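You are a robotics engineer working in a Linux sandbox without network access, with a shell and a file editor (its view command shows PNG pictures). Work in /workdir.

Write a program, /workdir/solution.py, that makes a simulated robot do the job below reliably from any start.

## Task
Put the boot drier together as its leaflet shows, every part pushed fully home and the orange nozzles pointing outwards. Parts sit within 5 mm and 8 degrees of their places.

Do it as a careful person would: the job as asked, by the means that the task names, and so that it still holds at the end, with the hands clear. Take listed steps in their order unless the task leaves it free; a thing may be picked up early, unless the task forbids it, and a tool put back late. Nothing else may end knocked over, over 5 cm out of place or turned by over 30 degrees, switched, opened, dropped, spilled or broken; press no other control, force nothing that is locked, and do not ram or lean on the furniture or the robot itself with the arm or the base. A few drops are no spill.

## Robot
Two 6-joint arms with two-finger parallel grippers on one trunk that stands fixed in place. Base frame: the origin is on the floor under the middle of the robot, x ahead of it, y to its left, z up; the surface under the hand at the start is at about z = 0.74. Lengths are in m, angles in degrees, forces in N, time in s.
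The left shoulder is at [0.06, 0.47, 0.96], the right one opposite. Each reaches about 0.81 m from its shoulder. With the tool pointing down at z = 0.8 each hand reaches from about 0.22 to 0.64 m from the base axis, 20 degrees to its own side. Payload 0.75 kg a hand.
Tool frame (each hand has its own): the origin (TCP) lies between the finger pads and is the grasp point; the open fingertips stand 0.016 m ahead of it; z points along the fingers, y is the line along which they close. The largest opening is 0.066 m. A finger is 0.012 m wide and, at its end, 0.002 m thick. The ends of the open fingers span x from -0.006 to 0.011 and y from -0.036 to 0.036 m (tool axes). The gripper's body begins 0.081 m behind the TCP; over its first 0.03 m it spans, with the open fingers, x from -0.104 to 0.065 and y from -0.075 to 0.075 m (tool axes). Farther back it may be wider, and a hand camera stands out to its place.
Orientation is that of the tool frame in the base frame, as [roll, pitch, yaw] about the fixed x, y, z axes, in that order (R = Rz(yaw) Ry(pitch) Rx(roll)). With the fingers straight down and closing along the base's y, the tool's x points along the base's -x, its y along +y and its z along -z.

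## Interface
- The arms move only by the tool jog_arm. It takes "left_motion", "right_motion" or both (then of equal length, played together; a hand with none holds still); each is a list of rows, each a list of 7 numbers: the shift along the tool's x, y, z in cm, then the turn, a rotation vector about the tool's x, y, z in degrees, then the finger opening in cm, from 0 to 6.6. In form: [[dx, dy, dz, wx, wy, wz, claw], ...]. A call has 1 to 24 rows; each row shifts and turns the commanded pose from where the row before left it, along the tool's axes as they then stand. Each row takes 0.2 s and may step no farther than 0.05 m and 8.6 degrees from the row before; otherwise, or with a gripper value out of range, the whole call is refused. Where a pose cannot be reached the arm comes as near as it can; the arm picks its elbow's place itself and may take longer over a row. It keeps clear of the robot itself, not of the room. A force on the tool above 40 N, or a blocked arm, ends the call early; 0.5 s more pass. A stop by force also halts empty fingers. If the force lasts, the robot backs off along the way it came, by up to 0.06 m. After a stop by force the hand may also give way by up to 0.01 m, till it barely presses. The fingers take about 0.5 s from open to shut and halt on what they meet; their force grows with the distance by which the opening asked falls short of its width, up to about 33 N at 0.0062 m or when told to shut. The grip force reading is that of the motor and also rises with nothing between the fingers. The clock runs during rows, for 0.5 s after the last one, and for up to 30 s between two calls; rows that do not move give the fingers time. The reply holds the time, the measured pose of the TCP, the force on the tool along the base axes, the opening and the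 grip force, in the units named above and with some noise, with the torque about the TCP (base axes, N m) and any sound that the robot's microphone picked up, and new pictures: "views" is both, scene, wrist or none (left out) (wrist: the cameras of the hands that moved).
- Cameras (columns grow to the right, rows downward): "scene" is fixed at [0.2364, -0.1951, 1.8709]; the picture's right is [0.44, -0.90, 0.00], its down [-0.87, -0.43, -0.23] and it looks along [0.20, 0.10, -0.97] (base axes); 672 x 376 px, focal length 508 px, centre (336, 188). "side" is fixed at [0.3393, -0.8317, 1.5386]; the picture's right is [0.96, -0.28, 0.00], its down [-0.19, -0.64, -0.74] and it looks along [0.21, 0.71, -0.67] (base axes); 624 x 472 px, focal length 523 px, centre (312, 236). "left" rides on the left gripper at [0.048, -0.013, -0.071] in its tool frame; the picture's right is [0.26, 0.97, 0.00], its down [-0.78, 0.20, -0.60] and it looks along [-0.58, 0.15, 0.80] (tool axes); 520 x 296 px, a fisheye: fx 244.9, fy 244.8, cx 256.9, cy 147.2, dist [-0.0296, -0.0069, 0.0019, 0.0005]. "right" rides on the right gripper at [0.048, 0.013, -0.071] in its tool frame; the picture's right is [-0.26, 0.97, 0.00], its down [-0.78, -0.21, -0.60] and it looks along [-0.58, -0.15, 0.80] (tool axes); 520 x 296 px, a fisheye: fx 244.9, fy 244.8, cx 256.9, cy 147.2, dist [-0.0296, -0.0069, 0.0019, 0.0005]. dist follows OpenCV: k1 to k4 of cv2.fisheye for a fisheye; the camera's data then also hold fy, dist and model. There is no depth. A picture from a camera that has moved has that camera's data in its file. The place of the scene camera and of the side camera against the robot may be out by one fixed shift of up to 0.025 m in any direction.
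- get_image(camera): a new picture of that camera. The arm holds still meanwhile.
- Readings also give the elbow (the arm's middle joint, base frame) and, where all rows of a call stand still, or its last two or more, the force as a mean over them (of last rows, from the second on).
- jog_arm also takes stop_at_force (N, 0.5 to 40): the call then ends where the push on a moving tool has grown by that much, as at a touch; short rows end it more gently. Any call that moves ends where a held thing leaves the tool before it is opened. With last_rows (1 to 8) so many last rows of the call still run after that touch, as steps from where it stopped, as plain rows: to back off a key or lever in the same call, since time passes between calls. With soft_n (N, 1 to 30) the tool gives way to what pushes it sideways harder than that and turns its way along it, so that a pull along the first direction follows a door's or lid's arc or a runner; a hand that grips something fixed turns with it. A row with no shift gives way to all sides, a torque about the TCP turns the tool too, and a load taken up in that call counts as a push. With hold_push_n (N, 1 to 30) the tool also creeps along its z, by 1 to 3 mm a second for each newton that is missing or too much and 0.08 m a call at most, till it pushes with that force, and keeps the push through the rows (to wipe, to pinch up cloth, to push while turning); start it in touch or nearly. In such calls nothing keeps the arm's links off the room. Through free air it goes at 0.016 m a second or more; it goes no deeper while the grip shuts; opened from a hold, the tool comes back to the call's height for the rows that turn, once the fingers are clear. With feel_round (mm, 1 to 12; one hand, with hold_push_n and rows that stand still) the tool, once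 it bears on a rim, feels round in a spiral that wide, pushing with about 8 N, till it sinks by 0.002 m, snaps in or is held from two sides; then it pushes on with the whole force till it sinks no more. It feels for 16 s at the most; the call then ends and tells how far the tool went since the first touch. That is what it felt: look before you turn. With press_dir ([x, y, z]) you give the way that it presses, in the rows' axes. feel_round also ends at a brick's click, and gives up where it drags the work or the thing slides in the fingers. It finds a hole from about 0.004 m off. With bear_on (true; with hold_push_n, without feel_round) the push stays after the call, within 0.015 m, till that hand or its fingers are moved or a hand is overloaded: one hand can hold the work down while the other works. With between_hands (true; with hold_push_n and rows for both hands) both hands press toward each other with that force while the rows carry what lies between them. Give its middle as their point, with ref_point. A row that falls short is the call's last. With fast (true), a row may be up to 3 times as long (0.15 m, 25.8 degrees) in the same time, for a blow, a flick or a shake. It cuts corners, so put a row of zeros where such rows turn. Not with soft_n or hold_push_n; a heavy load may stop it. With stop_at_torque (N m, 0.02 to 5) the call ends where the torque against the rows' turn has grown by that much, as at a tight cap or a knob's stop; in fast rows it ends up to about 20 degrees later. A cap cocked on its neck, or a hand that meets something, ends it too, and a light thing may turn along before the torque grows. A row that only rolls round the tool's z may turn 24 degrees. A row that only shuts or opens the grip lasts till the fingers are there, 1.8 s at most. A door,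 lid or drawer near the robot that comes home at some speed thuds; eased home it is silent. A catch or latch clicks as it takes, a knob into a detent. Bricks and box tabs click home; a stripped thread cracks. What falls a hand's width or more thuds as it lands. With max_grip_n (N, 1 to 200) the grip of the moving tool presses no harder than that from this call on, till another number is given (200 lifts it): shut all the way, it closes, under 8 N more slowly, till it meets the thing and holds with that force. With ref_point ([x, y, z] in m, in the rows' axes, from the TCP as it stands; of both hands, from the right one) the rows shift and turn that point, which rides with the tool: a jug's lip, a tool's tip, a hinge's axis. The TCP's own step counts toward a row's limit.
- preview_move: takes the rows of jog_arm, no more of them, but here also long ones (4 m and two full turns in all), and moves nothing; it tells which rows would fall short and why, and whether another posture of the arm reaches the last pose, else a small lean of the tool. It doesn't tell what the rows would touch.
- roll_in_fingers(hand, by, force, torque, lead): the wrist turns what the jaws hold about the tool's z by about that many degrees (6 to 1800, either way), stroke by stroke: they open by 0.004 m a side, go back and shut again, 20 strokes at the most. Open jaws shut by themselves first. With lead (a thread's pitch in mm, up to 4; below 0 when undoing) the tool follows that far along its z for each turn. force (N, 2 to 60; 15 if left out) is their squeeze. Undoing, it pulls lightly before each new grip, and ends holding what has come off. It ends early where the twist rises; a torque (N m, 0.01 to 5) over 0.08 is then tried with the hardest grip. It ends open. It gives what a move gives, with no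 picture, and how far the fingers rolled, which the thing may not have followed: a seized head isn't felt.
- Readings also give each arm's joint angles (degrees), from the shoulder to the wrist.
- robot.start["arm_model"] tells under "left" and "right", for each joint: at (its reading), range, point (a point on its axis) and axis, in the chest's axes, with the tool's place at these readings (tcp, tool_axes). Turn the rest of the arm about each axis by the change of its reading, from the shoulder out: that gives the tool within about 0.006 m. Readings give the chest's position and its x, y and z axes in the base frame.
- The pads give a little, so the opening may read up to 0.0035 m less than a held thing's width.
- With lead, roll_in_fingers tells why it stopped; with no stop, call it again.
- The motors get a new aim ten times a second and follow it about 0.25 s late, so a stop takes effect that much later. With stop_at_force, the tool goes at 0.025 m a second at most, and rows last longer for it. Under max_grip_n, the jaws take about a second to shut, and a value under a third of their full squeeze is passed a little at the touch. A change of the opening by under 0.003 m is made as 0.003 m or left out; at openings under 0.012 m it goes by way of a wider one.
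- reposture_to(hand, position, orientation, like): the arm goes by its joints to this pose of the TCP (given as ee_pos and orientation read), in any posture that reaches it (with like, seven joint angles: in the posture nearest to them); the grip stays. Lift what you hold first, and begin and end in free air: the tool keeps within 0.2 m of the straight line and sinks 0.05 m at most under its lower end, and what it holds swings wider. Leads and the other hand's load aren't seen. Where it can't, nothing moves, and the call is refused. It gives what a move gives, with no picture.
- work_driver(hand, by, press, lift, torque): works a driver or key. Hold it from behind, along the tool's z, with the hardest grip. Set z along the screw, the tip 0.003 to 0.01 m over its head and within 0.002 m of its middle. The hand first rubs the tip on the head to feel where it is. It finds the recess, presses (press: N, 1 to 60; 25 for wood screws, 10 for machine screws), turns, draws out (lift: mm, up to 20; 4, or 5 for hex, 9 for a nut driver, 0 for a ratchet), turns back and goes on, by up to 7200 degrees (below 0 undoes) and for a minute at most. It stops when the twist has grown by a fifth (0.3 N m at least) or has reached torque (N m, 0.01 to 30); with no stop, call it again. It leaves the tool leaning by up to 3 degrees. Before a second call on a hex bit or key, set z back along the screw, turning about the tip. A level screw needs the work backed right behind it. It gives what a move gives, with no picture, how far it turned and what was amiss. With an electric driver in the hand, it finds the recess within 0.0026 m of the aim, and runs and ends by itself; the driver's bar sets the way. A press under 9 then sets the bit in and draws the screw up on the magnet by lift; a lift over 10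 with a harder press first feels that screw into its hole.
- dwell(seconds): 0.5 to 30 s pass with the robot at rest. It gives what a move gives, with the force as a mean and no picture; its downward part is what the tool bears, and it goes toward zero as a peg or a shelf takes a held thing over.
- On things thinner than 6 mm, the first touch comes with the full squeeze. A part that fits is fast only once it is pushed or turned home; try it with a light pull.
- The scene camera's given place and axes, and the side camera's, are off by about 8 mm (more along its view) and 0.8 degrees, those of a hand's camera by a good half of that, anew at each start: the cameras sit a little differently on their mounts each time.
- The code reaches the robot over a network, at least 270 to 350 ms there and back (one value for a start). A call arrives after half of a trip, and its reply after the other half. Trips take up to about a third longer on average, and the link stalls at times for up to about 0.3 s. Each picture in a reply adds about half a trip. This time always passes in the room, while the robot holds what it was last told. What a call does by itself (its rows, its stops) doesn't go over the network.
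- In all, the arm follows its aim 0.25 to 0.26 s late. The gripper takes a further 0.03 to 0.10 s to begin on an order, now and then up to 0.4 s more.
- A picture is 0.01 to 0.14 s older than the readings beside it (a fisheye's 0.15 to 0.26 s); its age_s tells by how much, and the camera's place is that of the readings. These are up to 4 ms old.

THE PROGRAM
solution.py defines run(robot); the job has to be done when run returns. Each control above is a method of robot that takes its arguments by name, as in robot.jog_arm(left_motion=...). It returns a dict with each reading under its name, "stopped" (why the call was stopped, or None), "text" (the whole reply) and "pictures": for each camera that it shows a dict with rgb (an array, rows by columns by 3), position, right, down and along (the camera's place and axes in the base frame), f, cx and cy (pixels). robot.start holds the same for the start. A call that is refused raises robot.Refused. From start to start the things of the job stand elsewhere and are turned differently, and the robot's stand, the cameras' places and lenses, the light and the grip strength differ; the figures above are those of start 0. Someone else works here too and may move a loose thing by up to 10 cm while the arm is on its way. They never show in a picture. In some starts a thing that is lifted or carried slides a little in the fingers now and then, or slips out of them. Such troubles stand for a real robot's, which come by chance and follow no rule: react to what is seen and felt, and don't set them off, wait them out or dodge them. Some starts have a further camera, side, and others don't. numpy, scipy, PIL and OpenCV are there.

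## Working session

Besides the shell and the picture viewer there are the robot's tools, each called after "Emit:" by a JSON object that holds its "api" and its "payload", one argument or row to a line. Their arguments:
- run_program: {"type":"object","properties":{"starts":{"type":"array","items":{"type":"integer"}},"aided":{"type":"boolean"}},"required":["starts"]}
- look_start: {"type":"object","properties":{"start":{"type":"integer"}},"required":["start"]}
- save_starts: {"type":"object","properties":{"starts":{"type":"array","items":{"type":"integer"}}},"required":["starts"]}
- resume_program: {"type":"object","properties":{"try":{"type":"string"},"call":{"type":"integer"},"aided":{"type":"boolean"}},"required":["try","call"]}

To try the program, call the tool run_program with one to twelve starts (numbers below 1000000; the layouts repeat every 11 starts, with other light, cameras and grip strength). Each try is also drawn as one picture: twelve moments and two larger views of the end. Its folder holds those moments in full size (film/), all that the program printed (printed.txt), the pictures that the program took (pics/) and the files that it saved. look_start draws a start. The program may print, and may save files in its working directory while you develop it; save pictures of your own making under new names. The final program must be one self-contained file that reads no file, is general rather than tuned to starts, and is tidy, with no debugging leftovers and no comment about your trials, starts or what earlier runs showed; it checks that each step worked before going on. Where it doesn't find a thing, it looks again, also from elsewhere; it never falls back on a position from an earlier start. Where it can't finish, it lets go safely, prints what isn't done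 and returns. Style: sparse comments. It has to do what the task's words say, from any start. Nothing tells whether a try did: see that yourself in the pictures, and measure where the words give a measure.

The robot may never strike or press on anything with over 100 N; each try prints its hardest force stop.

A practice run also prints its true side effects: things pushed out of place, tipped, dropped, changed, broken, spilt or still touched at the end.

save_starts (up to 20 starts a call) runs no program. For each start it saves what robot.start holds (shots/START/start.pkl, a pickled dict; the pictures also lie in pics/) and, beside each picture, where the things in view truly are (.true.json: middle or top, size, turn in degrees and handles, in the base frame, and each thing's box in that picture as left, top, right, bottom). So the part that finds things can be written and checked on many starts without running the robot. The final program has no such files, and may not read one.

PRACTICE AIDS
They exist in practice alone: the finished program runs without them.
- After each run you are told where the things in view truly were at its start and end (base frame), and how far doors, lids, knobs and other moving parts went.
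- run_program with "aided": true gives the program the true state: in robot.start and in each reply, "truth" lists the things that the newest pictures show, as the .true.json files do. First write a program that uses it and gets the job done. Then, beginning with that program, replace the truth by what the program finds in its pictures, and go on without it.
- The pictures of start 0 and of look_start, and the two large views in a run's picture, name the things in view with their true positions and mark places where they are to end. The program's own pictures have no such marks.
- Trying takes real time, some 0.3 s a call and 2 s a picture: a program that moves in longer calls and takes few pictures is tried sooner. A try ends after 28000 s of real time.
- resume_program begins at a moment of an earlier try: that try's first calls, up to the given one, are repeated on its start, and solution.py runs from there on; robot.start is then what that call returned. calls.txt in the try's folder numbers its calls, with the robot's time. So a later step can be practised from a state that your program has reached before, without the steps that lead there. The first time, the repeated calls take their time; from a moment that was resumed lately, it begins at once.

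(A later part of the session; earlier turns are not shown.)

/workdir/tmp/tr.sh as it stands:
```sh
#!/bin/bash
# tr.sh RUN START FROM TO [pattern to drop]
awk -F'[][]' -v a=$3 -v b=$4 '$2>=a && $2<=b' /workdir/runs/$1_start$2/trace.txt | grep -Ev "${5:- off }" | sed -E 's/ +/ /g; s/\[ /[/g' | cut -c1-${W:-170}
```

Emit:
{"api": "run_program", "payload": {
  "starts": [35,36,37,38,39,40,44,46]
}}

```text
start 35: the program ran to its end; ended at 1112 s after 505 calls; force stops 0; side effects: none; picture: runs/024_start35/film.png
truly, at the start (base frame, m): boot drier base middle [0.594, 0.043, 0.777], turned -98.0 degrees; long pipe middle [0.603, 0.343, 0.823], turned -100.0 degrees; short pipe middle [0.515, 0.359, 0.788], turned -100.0 degrees; boot nozzle middle [0.535, -0.205, 0.783], turned -98.0 degrees; glove paddle middle [0.45, -0.198, 0.788], turned -98.0 degrees; long pipe middle [0.587, 0.254, 0.823], turned -100.0 degrees; short pipe middle [0.499, 0.27, 0.788], turned -100.0 degrees; boot nozzle middle [0.542, -0.341, 0.783], turned -33.0 degrees; glove paddle middle [0.649, -0.341, 0.788], turned 89.0 degrees; charcoal filter middle [0.626, -0.274, 0.774], turned -98.0 degrees; nozzle tray middle [0.537, -0.262, 0.748], turned -98.0 degrees; teal towel middle [0.555, 0.592, 0.761], its own corners [[0.572, 0.6, 0.743], [0.666, 0.631, 0.754], [0.521, 0.617, 0.777], [0.407, 0.65, 0.743]], 24% lying open
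truly, at the end (base frame, m): boot drier base middle [0.292, -0.011, 0.777], turned -91.0 degrees; long pipe middle [0.335, -0.081, 0.876], turned -91.0 degrees; short pipe middle [0.257, 0.059, 0.841], turned 89.0 degrees; boot nozzle middle [0.335, -0.095, 0.976], turned -91.0 degrees; glove paddle middle [0.257, 0.059, 0.911], turned -91.0 degrees; long pipe middle [0.337, 0.059, 0.876], turned -91.0 degrees; short pipe middle [0.255, -0.08, 0.841], turned 90.0 degrees; boot nozzle middle [0.336, 0.073, 0.976], turned 89.0 degrees; glove paddle middle [0.255, -0.08, 0.911], turned 91.0 degrees; charcoal filter middle [0.296, -0.01, 0.79], turned -91.0 degrees; yellow t-shirt middle [0.583, -0.551, 0.772], its own corners (two of the hem, then the upper outer ends) [[0.504, -0.555, 0.741], [0.576, -0.547, 0.741], [0.632, -0.649, 0.741], [0.528, -0.474, 0.741]], the middle of its top edge [0.667, -0.573, 0.745], 21% lying open; teal towel middle [0.555, 0.592, 0.761], its own corners [[0.572, 0.6, 0.743], [0.666, 0.631, 0.754], [0.521, 0.617, 0.777], [0.407, 0.65, 0.743]], 24% lying open
the paddle jammed on its way home

start 36: the program ran to its end; ended at 1237 s after 574 calls; force stops 2, the hardest at 44 N; side effects: none; picture: runs/024_start36/film.png
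truly, at the start (base frame, m): boot drier base middle [0.579, 0.127, 0.777], turned -90.0 degrees; long pipe middle [0.602, 0.412, 0.823], turned -93.0 degrees; short pipe middle [0.512, 0.416, 0.788], turned -93.0 degrees; boot nozzle middle [0.551, -0.1, 0.783], turned -92.0 degrees; glove paddle middle [0.465, -0.102, 0.788], turned -92.0 degrees; long pipe middle [0.597, 0.322, 0.823], turned -93.0 degrees; short pipe middle [0.507, 0.326, 0.788], turned -93.0 degrees; boot nozzle middle [0.68, -0.21, 0.783], turned -5.0 degrees; glove paddle middle [0.474, -0.306, 0.784], turned 126.0 degrees; charcoal filter middle [0.649, -0.159, 0.774], turned -92.0 degrees; yellow t-shirt middle [0.583, -0.451, 0.772], its own corners (two of the hem, then the upper outer ends) [[0.504, -0.455, 0.741], [0.576, -0.447, 0.741], [0.632, -0.549, 0.741], [0.528, -0.374, 0.741]], the middle of its top edge [0.667, -0.473, 0.745], 21% lying open; pipe tray middle [0.555, 0.369, 0.746], turned -93.0 degrees
truly, at the end (base frame, m): boot drier base middle [0.289, -0.017, 0.777], turned -91.0 degrees; long pipe middle [0.331, -0.088, 0.876], turned -91.0 degrees; short pipe middle [0.251, -0.086, 0.841], turned 88.0 degrees; boot nozzle middle [0.33, -0.102, 0.976], turned -91.0 degrees; glove paddle middle [0.254, 0.054, 0.911], turned -91.0 degrees; long pipe middle [0.334, 0.052, 0.876], turned -91.0 degrees; short pipe middle [0.254, 0.054, 0.841], turned 89.0 degrees; boot nozzle middle [0.335, 0.065, 0.976], turned 89.0 degrees; glove paddle middle [0.251, -0.086, 0.911], turned -92.0 degrees; charcoal filter middle [0.292, -0.017, 0.79], turned 89.0 degrees; yellow t-shirt middle [0.583, -0.451, 0.772], its own corners (two of the hem, then the upper outer ends) [[0.504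, -0.455, 0.741], [0.576, -0.447, 0.741], [0.632, -0.549, 0.741], [0.528, -0.374, 0.741]], the middle of its top edge [0.667, -0.473, 0.745], 21% lying open; pipe tray middle [0.554, 0.37, 0.746], turned -93.0 degrees

start 37: the program ran to its end; ended at 834 s after 381 calls; force stops 0; side effects: none; picture: runs/024_start37/film.png
truly, at the start (base frame, m): boot drier base middle [0.598, 0.129, 0.777], turned -88.0 degrees; long pipe middle [0.602, 0.423, 0.823], turned -99.0 degrees; short pipe middle [0.513, 0.437, 0.788], turned -99.0 degrees; boot nozzle middle [0.524, -0.111, 0.783], turned -91.0 degrees; glove paddle middle [0.439, -0.113, 0.788], turned -91.0 degrees; long pipe middle [0.588, 0.334, 0.823], turned -99.0 degrees; short pipe middle [0.499, 0.348, 0.788], turned -99.0 degrees; boot nozzle middle [0.631, -0.241, 0.783], turned 75.0 degrees; glove paddle middle [0.539, -0.236, 0.788], turned -117.0 degrees; charcoal filter middle [0.623, -0.169, 0.774], turned -91.0 degrees; yellow t-shirt middle [0.583, -0.451, 0.772], its own corners (two of the hem, then the upper outer ends) [[0.504, -0.455, 0.741], [0.576, -0.447, 0.741], [0.632, -0.549, 0.741], [0.528, -0.374, 0.741]], the middle of its top edge [0.667, -0.473, 0.745], 21% lying open; pipe tray middle [0.55, 0.386, 0.746], turned -99.0 degrees
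truly, at the end (base frame, m): boot drier base middle [0.295, -0.004, 0.777], turned -89.0 degrees; long pipe middle [0.339, -0.073, 0.876], turned -89.0 degrees; short pipe middle [0.512, 0.437, 0.788], turned -99.0 degrees; boot nozzle middle [0.337, 0.08, 0.976], turned 91.0 degrees; glove paddle middle [0.436, -0.162, 0.788], turned -80.0 degrees; long pipe middle [0.337, 0.067, 0.876], turned -89.0 degrees; short pipe middle [0.498, 0.348, 0.788], turned -99.0 degrees; boot nozzle middle [0.649, -0.256, 0.783], turned 87.0 degrees; glove paddle middle [0.556, -0.267, 0.788], turned -106.0 degrees; charcoal filter middle [0.299, -0.004, 0.79], turned -89.0 degrees; yellow t-shirt middle [0.583, -0.451, 0.772], its own corners (two of the hem, then the upper outer ends) [[0.504, -0.455, 0.741], [0.576, -0.447, 0.741], [0.632, -0.549, 0.741], [0.528, -0.374, 0.741]], the middle of its top edge [0.667, -0.473, 0.745], 21% lying open; pipe tray middle [0.55, 0.386, 0.746], turned -99.0 degrees
the base is not where it was
no way to take the nozzle
no way to take the nozzle
no way to take the nozzle
no way to take the nozzle
no way to take the nozzle
no way to take the nozzle
no way to take the nozzle
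no way to take the nozzle
no way to take the nozzle
no way to take the nozzle
no way to take the nozzle
no way to take the nozzle
no way to take the nozzle
no way to take the nozzle
not done: nozzle, short pipe, short pipe, paddle, paddle

start 38: the program ran to its end; ended at 1239 s after 567 calls; force stops 0; side effects: none; picture: runs/024_start38/film.png
truly, at the start (base frame, m): boot drier base middle [0.58, -0.015, 0.777], turned -95.0 degrees; long pipe middle [0.603, 0.32, 0.823], turned -94.0 degrees; short pipe middle [0.513, 0.327, 0.788], turned -94.0 degrees; boot nozzle middle [0.556, -0.253, 0.783], turned -89.0 degrees; glove paddle middle [0.471, -0.259, 0.788], turned -89.0 degrees; long pipe middle [0.596, 0.23, 0.823], turned -94.0 degrees; short pipe middle [0.506, 0.237, 0.788], turned -94.0 degrees; boot nozzle middle [0.516, -0.464, 0.779], turned 53.0 degrees; glove paddle middle [0.474, -0.363, 0.788], turned -89.0 degrees; charcoal filter middle [0.658, -0.307, 0.774], turned -89.0 degrees; nozzle tray middle [0.568, -0.309, 0.748], turned -89.0 degrees; teal towel middle [0.555, 0.542, 0.761], its own corners [[0.572, 0.55, 0.743], [0.666, 0.581, 0.754], [0.521, 0.567, 0.777], [0.407, 0.6, 0.743]], 24% lying open
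truly, at the end (base frame, m): boot drier base middle [0.291, -0.013, 0.777], turned -89.0 degrees; long pipe middle [0.335, -0.083, 0.876], turned -89.0 degrees; short pipe middle [0.253, 0.056, 0.841], turned 91.0 degrees; boot nozzle middle [0.333, 0.071, 0.976], turned 91.0 degrees; glove paddle middle [0.256, -0.084, 0.911], turned 90.0 degrees; long pipe middle [0.333, 0.057, 0.876], turned -89.0 degrees; short pipe middle [0.256, -0.084, 0.841], turned -90.0 degrees; boot nozzle middle [0.335, -0.097, 0.976], turned -90.0 degrees; glove paddle middle [0.253, 0.056, 0.911], turned -88.0 degrees; charcoal filter middle [0.294, -0.013, 0.79], turned 91.0 degrees; teal towel middle [0.555, 0.542, 0.761], its own corners [[0.572, 0.55, 0.743], [0.666, 0.581, 0.754], [0.521, 0.567, 0.777], [0.407, 0.6, 0.743]], 24% lying open; yellow t-shirt middle [0.583, -0.601, 0.772], its own corners (two of the hem, then the upper outer ends) [[0.504, -0.605, 0.741], [0.576, -0.597, 0.741], [0.632, -0.699, 0.741], [0.528, -0.524, 0.741]], the middle of its top edge [0.667, -0.623, 0.745], 21% lying open
the right arm did not get there: stopped in row 7 (right hand): the held thing left the tool; the commanded pose is now the measured one
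the nozzle slipped out of the fingers

start 39: the program ran to its end; ended at 1096 s after 530 calls; force stops 0; side effects: none; picture: runs/024_start39/film.png
truly, at the start (base frame, m): boot drier base middle [0.584, 0.104, 0.777], turned -84.0 degrees; long pipe middle [0.602, 0.396, 0.823], turned -97.0 degrees; short pipe middle [0.512, 0.407, 0.788], turned -97.0 degrees; boot nozzle middle [0.555, -0.104, 0.783], turned -90.0 degrees; glove paddle middle [0.47, -0.108, 0.788], turned -90.0 degrees; long pipe middle [0.591, 0.307, 0.823], turned -97.0 degrees; short pipe middle [0.501, 0.318, 0.788], turned -97.0 degrees; boot nozzle middle [0.47, -0.207, 0.783], turned -147.0 degrees; glove paddle middle [0.473, -0.319, 0.784], turned 97.0 degrees; charcoal filter middle [0.655, -0.16, 0.774], turned -90.0 degrees; yellow t-shirt middle [0.583, -0.451, 0.772], its own corners (two of the hem, then the upper outer ends) [[0.504, -0.455, 0.741], [0.576, -0.447, 0.741], [0.632, -0.549, 0.741], [0.528, -0.374, 0.741]], the middle of its top edge [0.667, -0.473, 0.745], 21% lying open; pipe tray middle [0.552, 0.357, 0.746], turned -97.0 degrees
truly, at the end (base frame, m): boot drier base middle [0.302, 0.0, 0.777], turned -91.0 degrees; long pipe middle [0.345, -0.07, 0.876], turned -91.0 degrees; short pipe middle [0.267, 0.07, 0.841], turned 89.0 degrees; boot nozzle middle [0.345, -0.084, 0.976], turned -91.0 degrees; glove paddle middle [0.266, -0.07, 0.911], turned -91.0 degrees; long pipe middle [0.347, 0.069, 0.876], turned -91.0 degrees; short pipe middle [0.266, -0.07, 0.841], turned 89.0 degrees; boot nozzle middle [0.347, 0.083, 0.976], turned 89.0 degrees; glove paddle middle [0.267, 0.07, 0.911], turned 89.0 degrees; charcoal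 filter middle [0.307, 0.0, 0.79], turned -90.0 degrees; yellow t-shirt middle [0.583, -0.451, 0.772], its own corners (two of the hem, then the upper outer ends) [[0.504, -0.455, 0.741], [0.576, -0.447, 0.741], [0.632, -0.549, 0.741], [0.528, -0.374, 0.741]], the middle of its top edge [0.667, -0.473, 0.745], 21% lying open; pipe tray middle [0.551, 0.357, 0.746], turned -97.0 degrees

start 40: the program ran to its end; ended at 1305 s after 627 calls; force stops 0; side effects: none; picture: runs/024_start40/film.png
truly, at the start (base frame, m): boot drier base middle [0.582, 0.045, 0.777], turned -88.0 degrees; long pipe middle [0.595, 0.373, 0.823], turned -98.0 degrees; short pipe middle [0.506, 0.386, 0.788], turned -98.0 degrees; boot nozzle middle [0.529, -0.219, 0.783], turned -86.0 degrees; glove paddle middle [0.445, -0.228, 0.788], turned -86.0 degrees; long pipe middle [0.583, 0.284, 0.823], turned -98.0 degrees; short pipe middle [0.494, 0.297, 0.788], turned -98.0 degrees; boot nozzle middle [0.542, -0.309, 0.783], turned 86.0 degrees; glove paddle middle [0.61, -0.33, 0.788], turned -92.0 degrees; charcoal filter middle [0.632, -0.268, 0.774], turned -86.0 degrees; pipe tray middle [0.544, 0.335, 0.746], turned -98.0 degrees
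truly, at the end (base frame, m): boot drier base middle [0.294, -0.02, 0.777], turned -91.0 degrees; long pipe middle [0.337, -0.09, 0.876], turned -91.0 degrees; short pipe middle [0.26, 0.051, 0.841], turned 89.0 degrees; boot nozzle middle [0.34, 0.063, 0.976], turned 89.0 degrees; glove paddle middle [0.26, 0.051, 0.911], turned -91.0 degrees; long pipe middle [0.34, 0.049, 0.876], turned -91.0 degrees; short pipe middle [0.256, -0.089, 0.841], turned 89.0 degrees; boot nozzle middle [0.336, -0.104, 0.976], turned -91.0 degrees; glove paddle middle [0.256, -0.089, 0.911], turned -91.0 degrees; charcoal filter middle [0.299, -0.019, 0.79], turned -91.0 degrees; yellow t-shirt middle [0.583, -0.551, 0.772], its own corners (two of the hem, then the upper outer ends) [[0.504, -0.555, 0.741], [0.576, -0.547, 0.741], [0.632, -0.649, 0.741], [0.528, -0.474, 0.741]], the middle of its top edge [0.667, -0.573, 0.745], 21% lying open; teal towel middle [0.555, 0.592, 0.761], its own corners [[0.572, 0.6, 0.743], [0.666, 0.631, 0.754], [0.521, 0.617, 0.777], [0.407, 0.65, 0.743]], 24% lying open; pipe tray middle [0.544, 0.335, 0.746], turned -98.0 degrees

start 44: the program ran to its end; ended at 983 s after 464 calls; force stops 0; side effects: none; picture: runs/024_start44/film.png
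truly, at the start (base frame, m): boot drier base middle [0.587, 0.042, 0.777], turned -83.0 degrees; long pipe middle [0.582, 0.335, 0.823], turned -89.0 degrees; short pipe middle [0.492, 0.334, 0.788], turned -89.0 degrees; boot nozzle middle [0.526, -0.228, 0.783], turned -84.0 degrees; glove paddle middle [0.442, -0.241, 0.788], turned -84.0 degrees; long pipe middle [0.583, 0.245, 0.823], turned -89.0 degrees; short pipe middle [0.493, 0.244, 0.788], turned -89.0 degrees; boot nozzle middle [0.537, -0.333, 0.783], turned -84.0 degrees; glove paddle middle [0.467, -0.325, 0.788], turned -45.0 degrees; charcoal filter middle [0.631, -0.273, 0.774], turned -84.0 degrees; pipe tray middle [0.538, 0.289, 0.746], turned -89.0 degrees; yellow t-shirt middle [0.583, -0.551, 0.772], its own corners (two of the hem, then the upper outer ends) [[0.504, -0.555, 0.741], [0.576, -0.547, 0.741], [0.632, -0.649, 0.741], [0.528, -0.474, 0.741]], the middle of its top edge [0.667, -0.573, 0.745], 21% lying open
truly, at the end (base frame, m): boot drier base middle [0.302, -0.002, 0.777], turned -88.0 degrees; long pipe middle [0.348, -0.07, 0.876], turned -88.0 degrees; short pipe middle [0.268, -0.073, 0.841], turned 92.0 degrees; boot nozzle middle [0.342, 0.083, 0.976], turned 92.0 degrees; glove paddle middle [0.268, -0.073, 0.911], turned 92.0 degrees; long pipe middle [0.343, 0.07, 0.876], turned 92.0 degrees; short pipe middle [0.263, 0.067, 0.841], turned -88.0 degrees; boot nozzle middle [0.349, -0.084, 0.976], turned -88.0 degrees; glove paddle middle [0.264, 0.067, 0.911], turned -88.0 degrees; charcoal filter middle [0.306, -0.002, 0.79], turned -88.0 degrees; teal towel middle [0.555, 0.592, 0.761], its own corners [[0.572, 0.6, 0.743], [0.666, 0.631, 0.754], [0.521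, 0.617, 0.777], [0.407, 0.65, 0.743]], 24% lying open; yellow t-shirt middle [0.583, -0.551, 0.772], its own corners (two of the hem, then the upper outer ends) [[0.504, -0.555, 0.741], [0.576, -0.547, 0.741], [0.632, -0.649, 0.741], [0.528, -0.474, 0.741]], the middle of its top edge [0.667, -0.573, 0.745], 21% lying open

start 46: the program ran to its end; ended at 1169 s after 550 calls; force stops 0; side effects: none; picture: runs/024_start46/film.png
truly, at the start (base frame, m): boot drier base middle [0.594, 0.043, 0.777], turned -98.0 degrees; long pipe middle [0.603, 0.343, 0.823], turned -100.0 degrees; short pipe middle [0.515, 0.359, 0.788], turned -100.0 degrees; boot nozzle middle [0.535, -0.205, 0.783], turned -98.0 degrees; glove paddle middle [0.45, -0.198, 0.788], turned -98.0 degrees; long pipe middle [0.587, 0.254, 0.823], turned -100.0 degrees; short pipe middle [0.499, 0.271, 0.788], turned -100.0 degrees; boot nozzle middle [0.542, -0.34, 0.783], turned -33.0 degrees; glove paddle middle [0.65, -0.341, 0.788], turned 89.0 degrees; charcoal filter middle [0.626, -0.274, 0.774], turned -98.0 degrees; pipe tray middle [0.551, 0.307, 0.746], turned -100.0 degrees
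truly, at the end (base frame, m): boot drier base middle [0.293, -0.006, 0.777], turned -91.0 degrees; long pipe middle [0.336, -0.077, 0.876], turned -91.0 degrees; short pipe middle [0.258, 0.064, 0.841], turned 90.0 degrees; boot nozzle middle [0.336, -0.091, 0.976], turned -91.0 degrees; glove paddle middle [0.258, 0.065, 0.911], turned -90.0 degrees; long pipe middle [0.337, 0.063, 0.876], turned -91.0 degrees; short pipe middle [0.256, -0.076, 0.841], turned 90.0 degrees; boot nozzle middle [0.337, 0.077, 0.976], turned 89.0 degrees; glove paddle middle [0.255, -0.076, 0.911], turned 90.0 degrees; charcoal filter middle [0.297, -0.006, 0.79], turned -90.0 degrees; yellow t-shirt middle [0.583, -0.551, 0.772], its own corners (two of the hem, then the upper outer ends) [[0.504, -0.555, 0.741], [0.576, -0.547, 0.741], [0.632, -0.649, 0.741], [0.528, -0.474, 0.741]], the middle of its top edge [0.667, -0.573, 0.745], 21% lying open; teal towel middle [0.555, 0.592, 0.761], its own corners [[0.572, 0.6, 0.743], [0.666, 0.631, 0.754], [0.521, 0.617, 0.777], [0.407, 0.65, 0.743]], 24% lying open
```

```bash
cd /workdir; python tmp/ev.py 024 | sed -E 's/ [0-9]+:TROUBLE no way to take the nozzle//g; s/ +/ /g' | cut -c1-600 | grep -v 'noz inf'; W=150 tmp/tr.sh 024 37 20 110 ' off |facing|grasp miss|gripped'
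```

```text
024_start35 [505] h h h h h h | 141:fil 2.5 r ok1 z-1.5 | 182:lon 0.0 l ok1 z-0.6 | 221:lon 0.0 l ok1 z-0.4 | 249:noz 0.0 r ok1 z-0.4 | 282:noz 0.1 r ok1 z0.4 | 313:sho 1.3 l ok1 z0. | 349:sho 0.0 l ok1 z0.1 
 381:pad 1.8 r 423:TROUBLE the paddle jammed on its way home 427:Jpad[1,1,-6,12,-28,5] ok1 z-2.1 
 447:pad 3.0 r B ok1 z-0.1 496:CHECK 
024_start36 [574] h h h h 90:forget base [0.308 0.146 0.74 ] 90:FLIP h 105:FSTOP h 121:FSTOP h h h 
 182:fil 8.2 r 229:Jfil[0,0,-2,22,-12,-1] ok1 z-1.5 | 229:lon 0.0 l ok1 z0.3 
 268:lon 0.0 l B B B B ok1 z0.1 | 358:noz 0.9 r ok1 z-0. | 390:noz 1.2 r ok1 z-1.1 | 423:sho 1.4 l ok1 z0.6 | 463:sho 0.0 l ok1 z0.6 | 497:pad 1.7 r ok1 z-0.6 
 531:pad 2.7 r ok1 z-1. 568:Jfil[-1,0,0,-3,13,10] 568:CHECK 
024_start37 [381] h h h h 88:Jpad[-7,1,0,4,-2,41] 94:forget paddle [ 0.442 -0.124 0.742] 
 94:fil 8.4 r 97:Jnoz[-9,-23,0,4,1,212] 97:Jfil[-16,-3,0,2,-6,225] 97:forget paddle [ 0.544 -0.241 0.742] 
 98:fil 11.4 r B B ok1 z-1.6 
 177:lon 0.0 l 194:forget nozzle [ 0.531 -0.101 0.742] B ok1 z-0.8 
 227:lon 0.0 l B ok1 z-0.6 
 282:noz 10.2 r 293:SET DOWN 10.0 [ 0.28 -0.431 0.74 ] 0.0 90.0 
 306:noz 0.0 r 318:TROUBLE the base is not where it was ok1 z0.6 
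024_start38 [566] h h h h h 121:forget base [ 0.315 -0.021 0.739] h h h 
 176:fil 2.7 r 194:Jfil[0,0,-5,-5,-1,-1] ok1 z-1.7 | 216:lon 0.0 l ok1 z-0.1 | 246:lon 0.0 l ok1 z-0.4 
 279:noz 0.0 r 292:TROUBLE the right arm did not get there: stopped in row 7 (right hand): the he 293:forget nozzle [ 0.5 -0.396 0.855] 
 298:noz 2.7 r 315:Jnoz[-3,0,4,2,54,-11] ok1 z0.4 
 342:noz 11.7 r 353:SET DOWN 10.9 [ 0.259 -0.383 0.759] 61.89373017919814 -59.99999999999999 
 368:noz 0.6 r 377:Jnoz[1,0,-1,8,-20,-1] ok1 z-0.9 | 397:sho 1.4 l ok1 z0.2 | 438:sho 0.0 l ok1 z0.5 | 479:pad 1.8 r ok1 z-0.9 
 518:pad 2.8 r 529:Jpad[1,0,-15,2,-16,10] ok1 z-1.4 564:CHECK 566:Jsho[-1,-8,9,-172,18,-8] 
024_start39 [529] h h h h | 104:fil 5.2 r ok1 z-1.7 
 148:lon 0.0 l B ok1 z-0.3 
 201:lon 0.0 l B B B ok1 z-0.4 
 295:noz 10.1 r 304:SET DOWN 10.0 [ 0.28 -0.431 0.74 ] 0.0 90.0 | 317:noz 0.0 r ok1 z-0.5 | 361:noz 1.2 r ok1 z-0.7 | 389:sho 1.3 l ok1 z-0.1 | 426:sho 0.0 l ok1 z-0.5 | 458:pad 1.9 r ok1 z-2. 
 490:pad 3.0 r ok1 z0.1 526:CHECK 529:Jsho[0,-6,5,-160,-4,-8] 
024_start40 [627] h h h h h 
 109:fil 9.2 r 125:Jfil[-5,0,-21,1,-7,-2] 151:Jfil[1,0,12,-10,12,-1] ok1 z12.2 151:NOT HOME filter False 153:NOT HOME filter True 
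 155:fil 2.5 r 186:Jfil[-1,-10,2,-219,23,3] B ok1 z-1.9 
 214:lon 0.0 l B B B ok1 z-0.2 | 308:lon 0.0 l ok1 z0. 
 345:noz 1.5 r 361:Jnoz[-3,0,6,3,28,-9] ok1 z0.9 | 385:noz 4.1 r ok1 z0.4 
 424:sho 1.6 l B ok1 z0.4 | 482:sho 0.0 l ok1 z0.5 
 518:pad 1.8 r B B ok1 z-0.4 
 578:pad 3.0 r ok1 z-0.9 621:CHECK 
024_start44 [464] h h h h | 106:fil 3.2 r ok1 z-1.7 
 148:lon 0.0 l 159:Jlon[0,0,-16,2,-2,1] ok1 z0.3 | 187:lon 0.0 l ok1 z0.1 | 221:noz 2.2 r ok1 z-1.4 | 258:noz 8.7 r ok1 z-1.6 | 295:sho 1.4 l ok1 z0.7 | 338:sho 0.0 l ok1 z0.6 | 370:pad 1.9 r ok1 z-0.9 
 410:pad 2.6 r B ok1 z-0.8 460:CHECK 
024_start46 [549] h h h h h h h h h 
 186:fil 2.5 r 205:Jfil[-1,-2,-3,-36,9,-5] ok1 z-1.7 
 233:lon 0.0 l 244:Jlon[-1,1,-11,7,7,-3] ok1 z0.1 
 274:lon 0.0 l B ok1 z0. | 322:noz 0.0 r ok1 z-0.8 | 357:noz 0.1 r ok1 z-1.2 | 387:sho 1.4 l ok1 z0.6 
 424:sho 0.0 l 435:Jsho[1,6,-9,99,-6,4] ok1 z0.8 | 460:pad 1.7 r ok1 z-1.4 
 500:pad 3.0 r ok1 z-0.4 544:CHECK 
[21] track [('base', 0.69, 216), ('nozzl', 0.88, 58), ('filte', 0.84, 24), ('paddl', 0.8, 82), ('paddl', 0.84, 24)] 2.5
[21] PARTS bas5(0.611,0.126,0.740,-89,0) noz5(0.531,-0.102,0.743,-92,0) lon1(0.598,0.332,0.743,80,0) noz2(0.633,-0.259,0.742,75,0) fil4(0.629,-0.175,0
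[21] base left [-0.146 0.31 -0. 0. -0.001 0.035]
[21] haul left [-0.07 -0.043 0.076] [0. 0.342 -0.94 ] [1. 0. 0.] 3
[23] track [('base', 0.92, 439), ('nozzl', 0.87, 49), ('filte', 0.75, 35), ('short', 0.85, 46), ('short', 0.84, 23), ('paddl', 0.43, 46)] 6.1
[23] refit paddle 0.43 46 
[26] track [('base', 0.89, 432), ('long ', 0.91, 25), ('short', 0.82, 11), ('short', 0.83, 12)] 2.1
[30] track [('base', 0.88, 315), ('nozzl', 0.82, 13), ('short', 0.85, 52)] 5.2
[30] hauled [12. -16. 0. -3. 5. -56.] crept [-5. 0. 1. -1. -10. 20.] [15.4 -6.3 -0.3] 0.0353 9.9
[32] track [('base', 0.91, 307), ('short', 0.9, 24)] 2.5
[32] hauled [17. -24. 0. -6. 5. -90.] crept [-6. 0. 0. -9. -14. 41.] [15.1 -1.3 0.3] 0.0356 13.6
[34] track [('base', 0.92, 303)] 2.3
[34] hauled [18. -28. 0. -7. 7. -135.] crept [-8. 0. -0. -19. -18. 75.] [13.7 -1.3 -0.3] 0.0364 17.0
[36] track [('base', 0.92, 303)] 0.1
[36] hauled [14. -26. 0. -9. 6. -137.] crept [-8. 0. -1. -33. -21. 73.] [-0.8 11.4 2.4] 0.036 20.7
[40] track [('base', 0.94, 429), ('nozzl', 0.84, 15), ('paddl', 0.79, 19)] 1.9
[40] base left [-0.158 0.177 -0.001 0.005 -0.003 0.153]
[40] haul left [0.07 0.037 0.076] [0. 0.342 -0.94 ] [1. 0. 0.] 3
[42] track [('base', 0.93, 432), ('nozzl', 0.9, 44), ('nozzl', 0.84, 37), ('filte', 0.78, 51), ('paddl', 0.75, 70)] 4.0
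[45] track [('base', 0.92, 438), ('nozzl', 0.88, 44), ('filte', 0.82, 38), ('paddl', 0.63, 41)] 1.8
[50] track [('base', 0.92, 352), ('nozzl', 0.89, 35)] 1.5
[50] hauled [9. -14. 0. 6. -5. 5.] crept [-4. 0. 0. 1. 7. -11.] [16. -9.1 -0.2] 0.0353 11.0
[52] track [('base', 0.91, 338), ('nozzl', 0.9, 43), ('paddl', 0.77, 40)] 3.8
[52] hauled [14. -21. 0. 5. -5. 21.] crept [-8. 0. -1. 12. 4. -33.] [13.9 -5. -0.8] 0.0356 15.1
[54] track [('base', 0.9, 330), ('nozzl', 0.87, 22), ('paddl', 0.83, 37)] 3.9
[54] hauled [14. -25. 0. 7. -4. 48.] crept [-13. 1. -3. 21. -3. -62.] [13.8 -3.1 -0.6] 0.0356 19.1
[58] track [('base', 0.93, 415), ('nozzl', 0.89, 27), ('paddl', 0.85, 51)] 1.3
[58] base left [-0.166 0.067 -0. -0.004 0.003 -0.01 ]
[58] haul left [-0.07 0.043 0.076] [0. -0.342 -0.94 ] [-1. 0. 0.] 2
[61] track [('base', 0.94, 310), ('long ', 0.94, 48), ('short', 0.9, 19)] 2.9
[64] track [('base', 0.93, 284), ('long ', 0.93, 31)] 0.8
[68] track [('base', 0.9, 212)] 2.8
[68] hauled [8. -17. 0. 3. 8. -67.] crept [3. -0. 3. -17. 8. 14.] [15.9 -1.4 -3.2] 0.0353 10.8
[70] track [('base', 0.9, 221)] 3.0
[70] hauled [4. -18. 0. 6. 8. -124.] crept [6. -1. 4. -49. 25. 71.] [13.1 1.8 -5.7] 0.036 13.2
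[72] track [('base', 0.9, 229)] 1.6
[72] hauled [-4. -18. 0. 5. 7. -91.] crept [6. -0. 4. -15. -2. 60.] [1.7 6.5 -9.6] 0.0356 13.7
[76] track [('base', 0.93, 317), ('short', 0.88, 15)] 0.6
[76] base left [-0.158 0.015 -0. -0.006 -0.005 0.095]
[76] haul left [-0.073 0.04 0.076] [0.342 0. -0.94 ] [0. 1. 0.] 3
[78] track [('base', 0.81, 391), ('nozzl', 0.85, 26), ('paddl', 0.83, 26)] 2.8
[81] track [('base', 0.9, 317), ('nozzl', 0.85, 37), ('paddl', 0.82, 25)] 0.9
[86] track [('base', 0.88, 281), ('nozzl', 0.78, 25), ('paddl', 0.8, 21), ('paddl', 0.45, 48)] 3.1
[86] refit paddle 0.46 48 
[86] hauled [15. -15. 0. -3. -3. -28.] crept [-2. 1. 2. -0. 2. -8.] [-3.8 18.7 7.2] 0.0274 13.8
[88] track [('base', 0.9, 279), ('paddl', 0.2, 60), ('paddl', 0.62, 55)] 2.0
[88] refit paddle 0.86 37 JUMP[-7,1,0,4,-2,41]
[88] hauled [16. -18. 0. -1. -3. -32.] crept [-5. 1. 3. 0. 2. -4.] [1. 17.1 0.8] 0.0274 20.5
[90] track [('base', 0.9, 282), ('paddl', 0.15, 76)] 0.9
[90] refit paddle 0.15 76 
[90] hauled [15. -15. 0. 1. 0. -35.] crept [-8. 1. 4. -1. -8. -4.] [-1.4 16.3 1.3] 0.0274 22.0
[94] track [('base', 0.86, 336), ('paddl', 0.09, 59), ('paddl', 0.18, 57)] 17.3
[94] refit paddle 0.09 62 
[94] refit paddle 0.18 57 
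[94] forget paddle [0.442 -0.124 0.742]
[94] base left [-0.01 0.008 -0.001 -0. 0.002 0.03 ]
[94] FETCH filter 8.4 right [0.629 -0.173 0.742] 0 [0. -0.643 -0.766] 0.0255
[97] track [('nozzl', 0.32, 71), ('filte', 0.01, 39), ('paddl', 0.11, 177)] 0.0
[97] refit nozzle 0.88 97 JUMP[-9,-23,0,4,1,212]
[97] refit filter 0.78 54 JUMP[-16,-3,0,2,-6,225]
[97] refit paddle 0.13 173 
[97] forget paddle [0.544 -0.241 0.742]
[98] FETCH filter 11.4 right [0.631 -0.189 0.742] 0 [0. -0.342 -0.94 ] 0.0255
[101] track [('nozzl', 0.03, 74), ('nozzl', 0.91, 89), ('filte', 0.89, 43)] 1.9
[101] refit nozzle 0.03 74 
[106] track [('nozzl', 0.89, 105), ('filte', 0.88, 56)] 0.7
```

View /workdir/runs/024_start37/film.png

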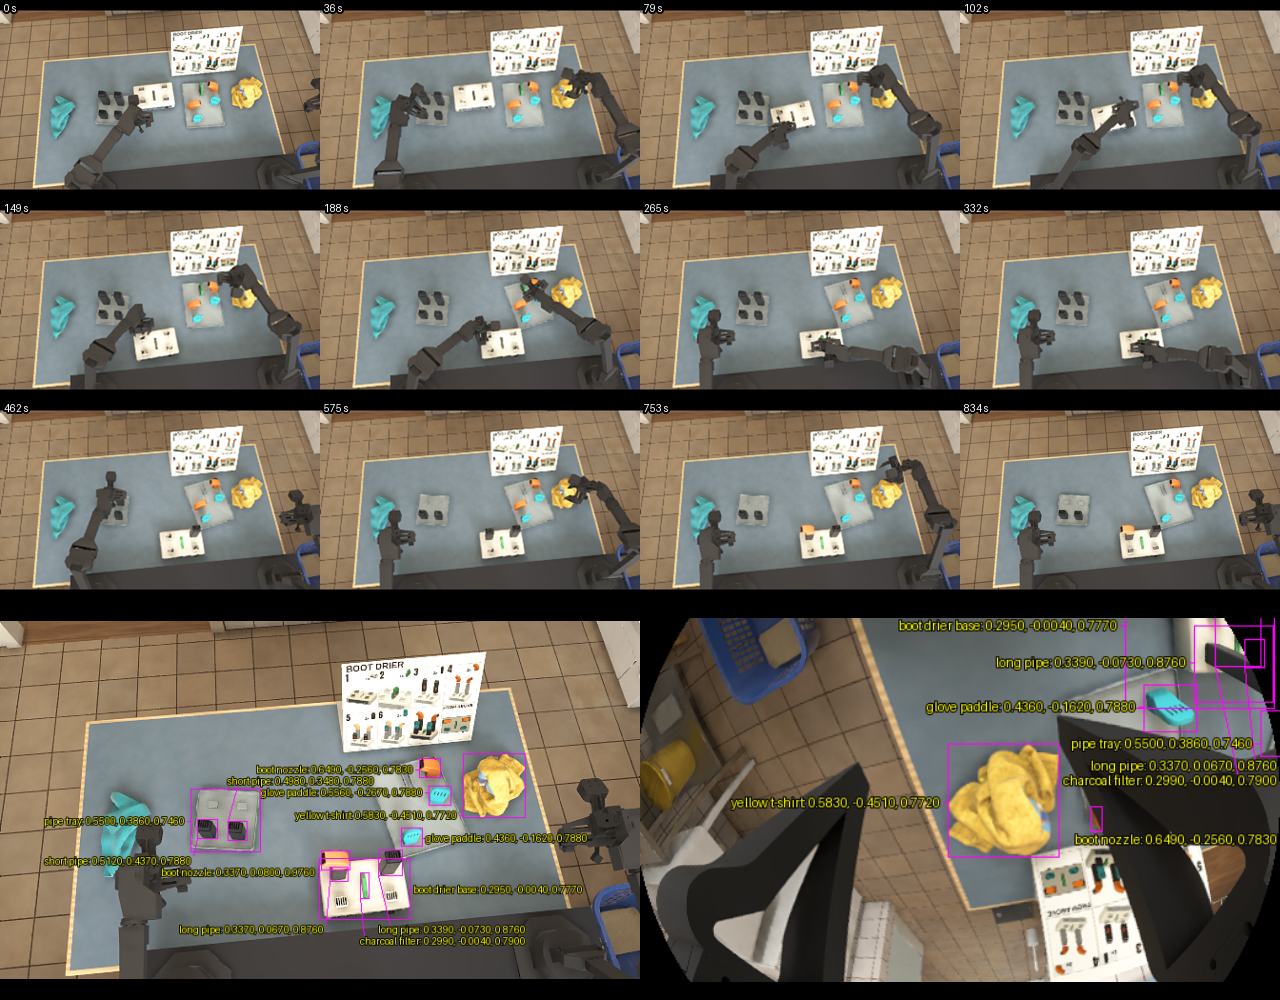

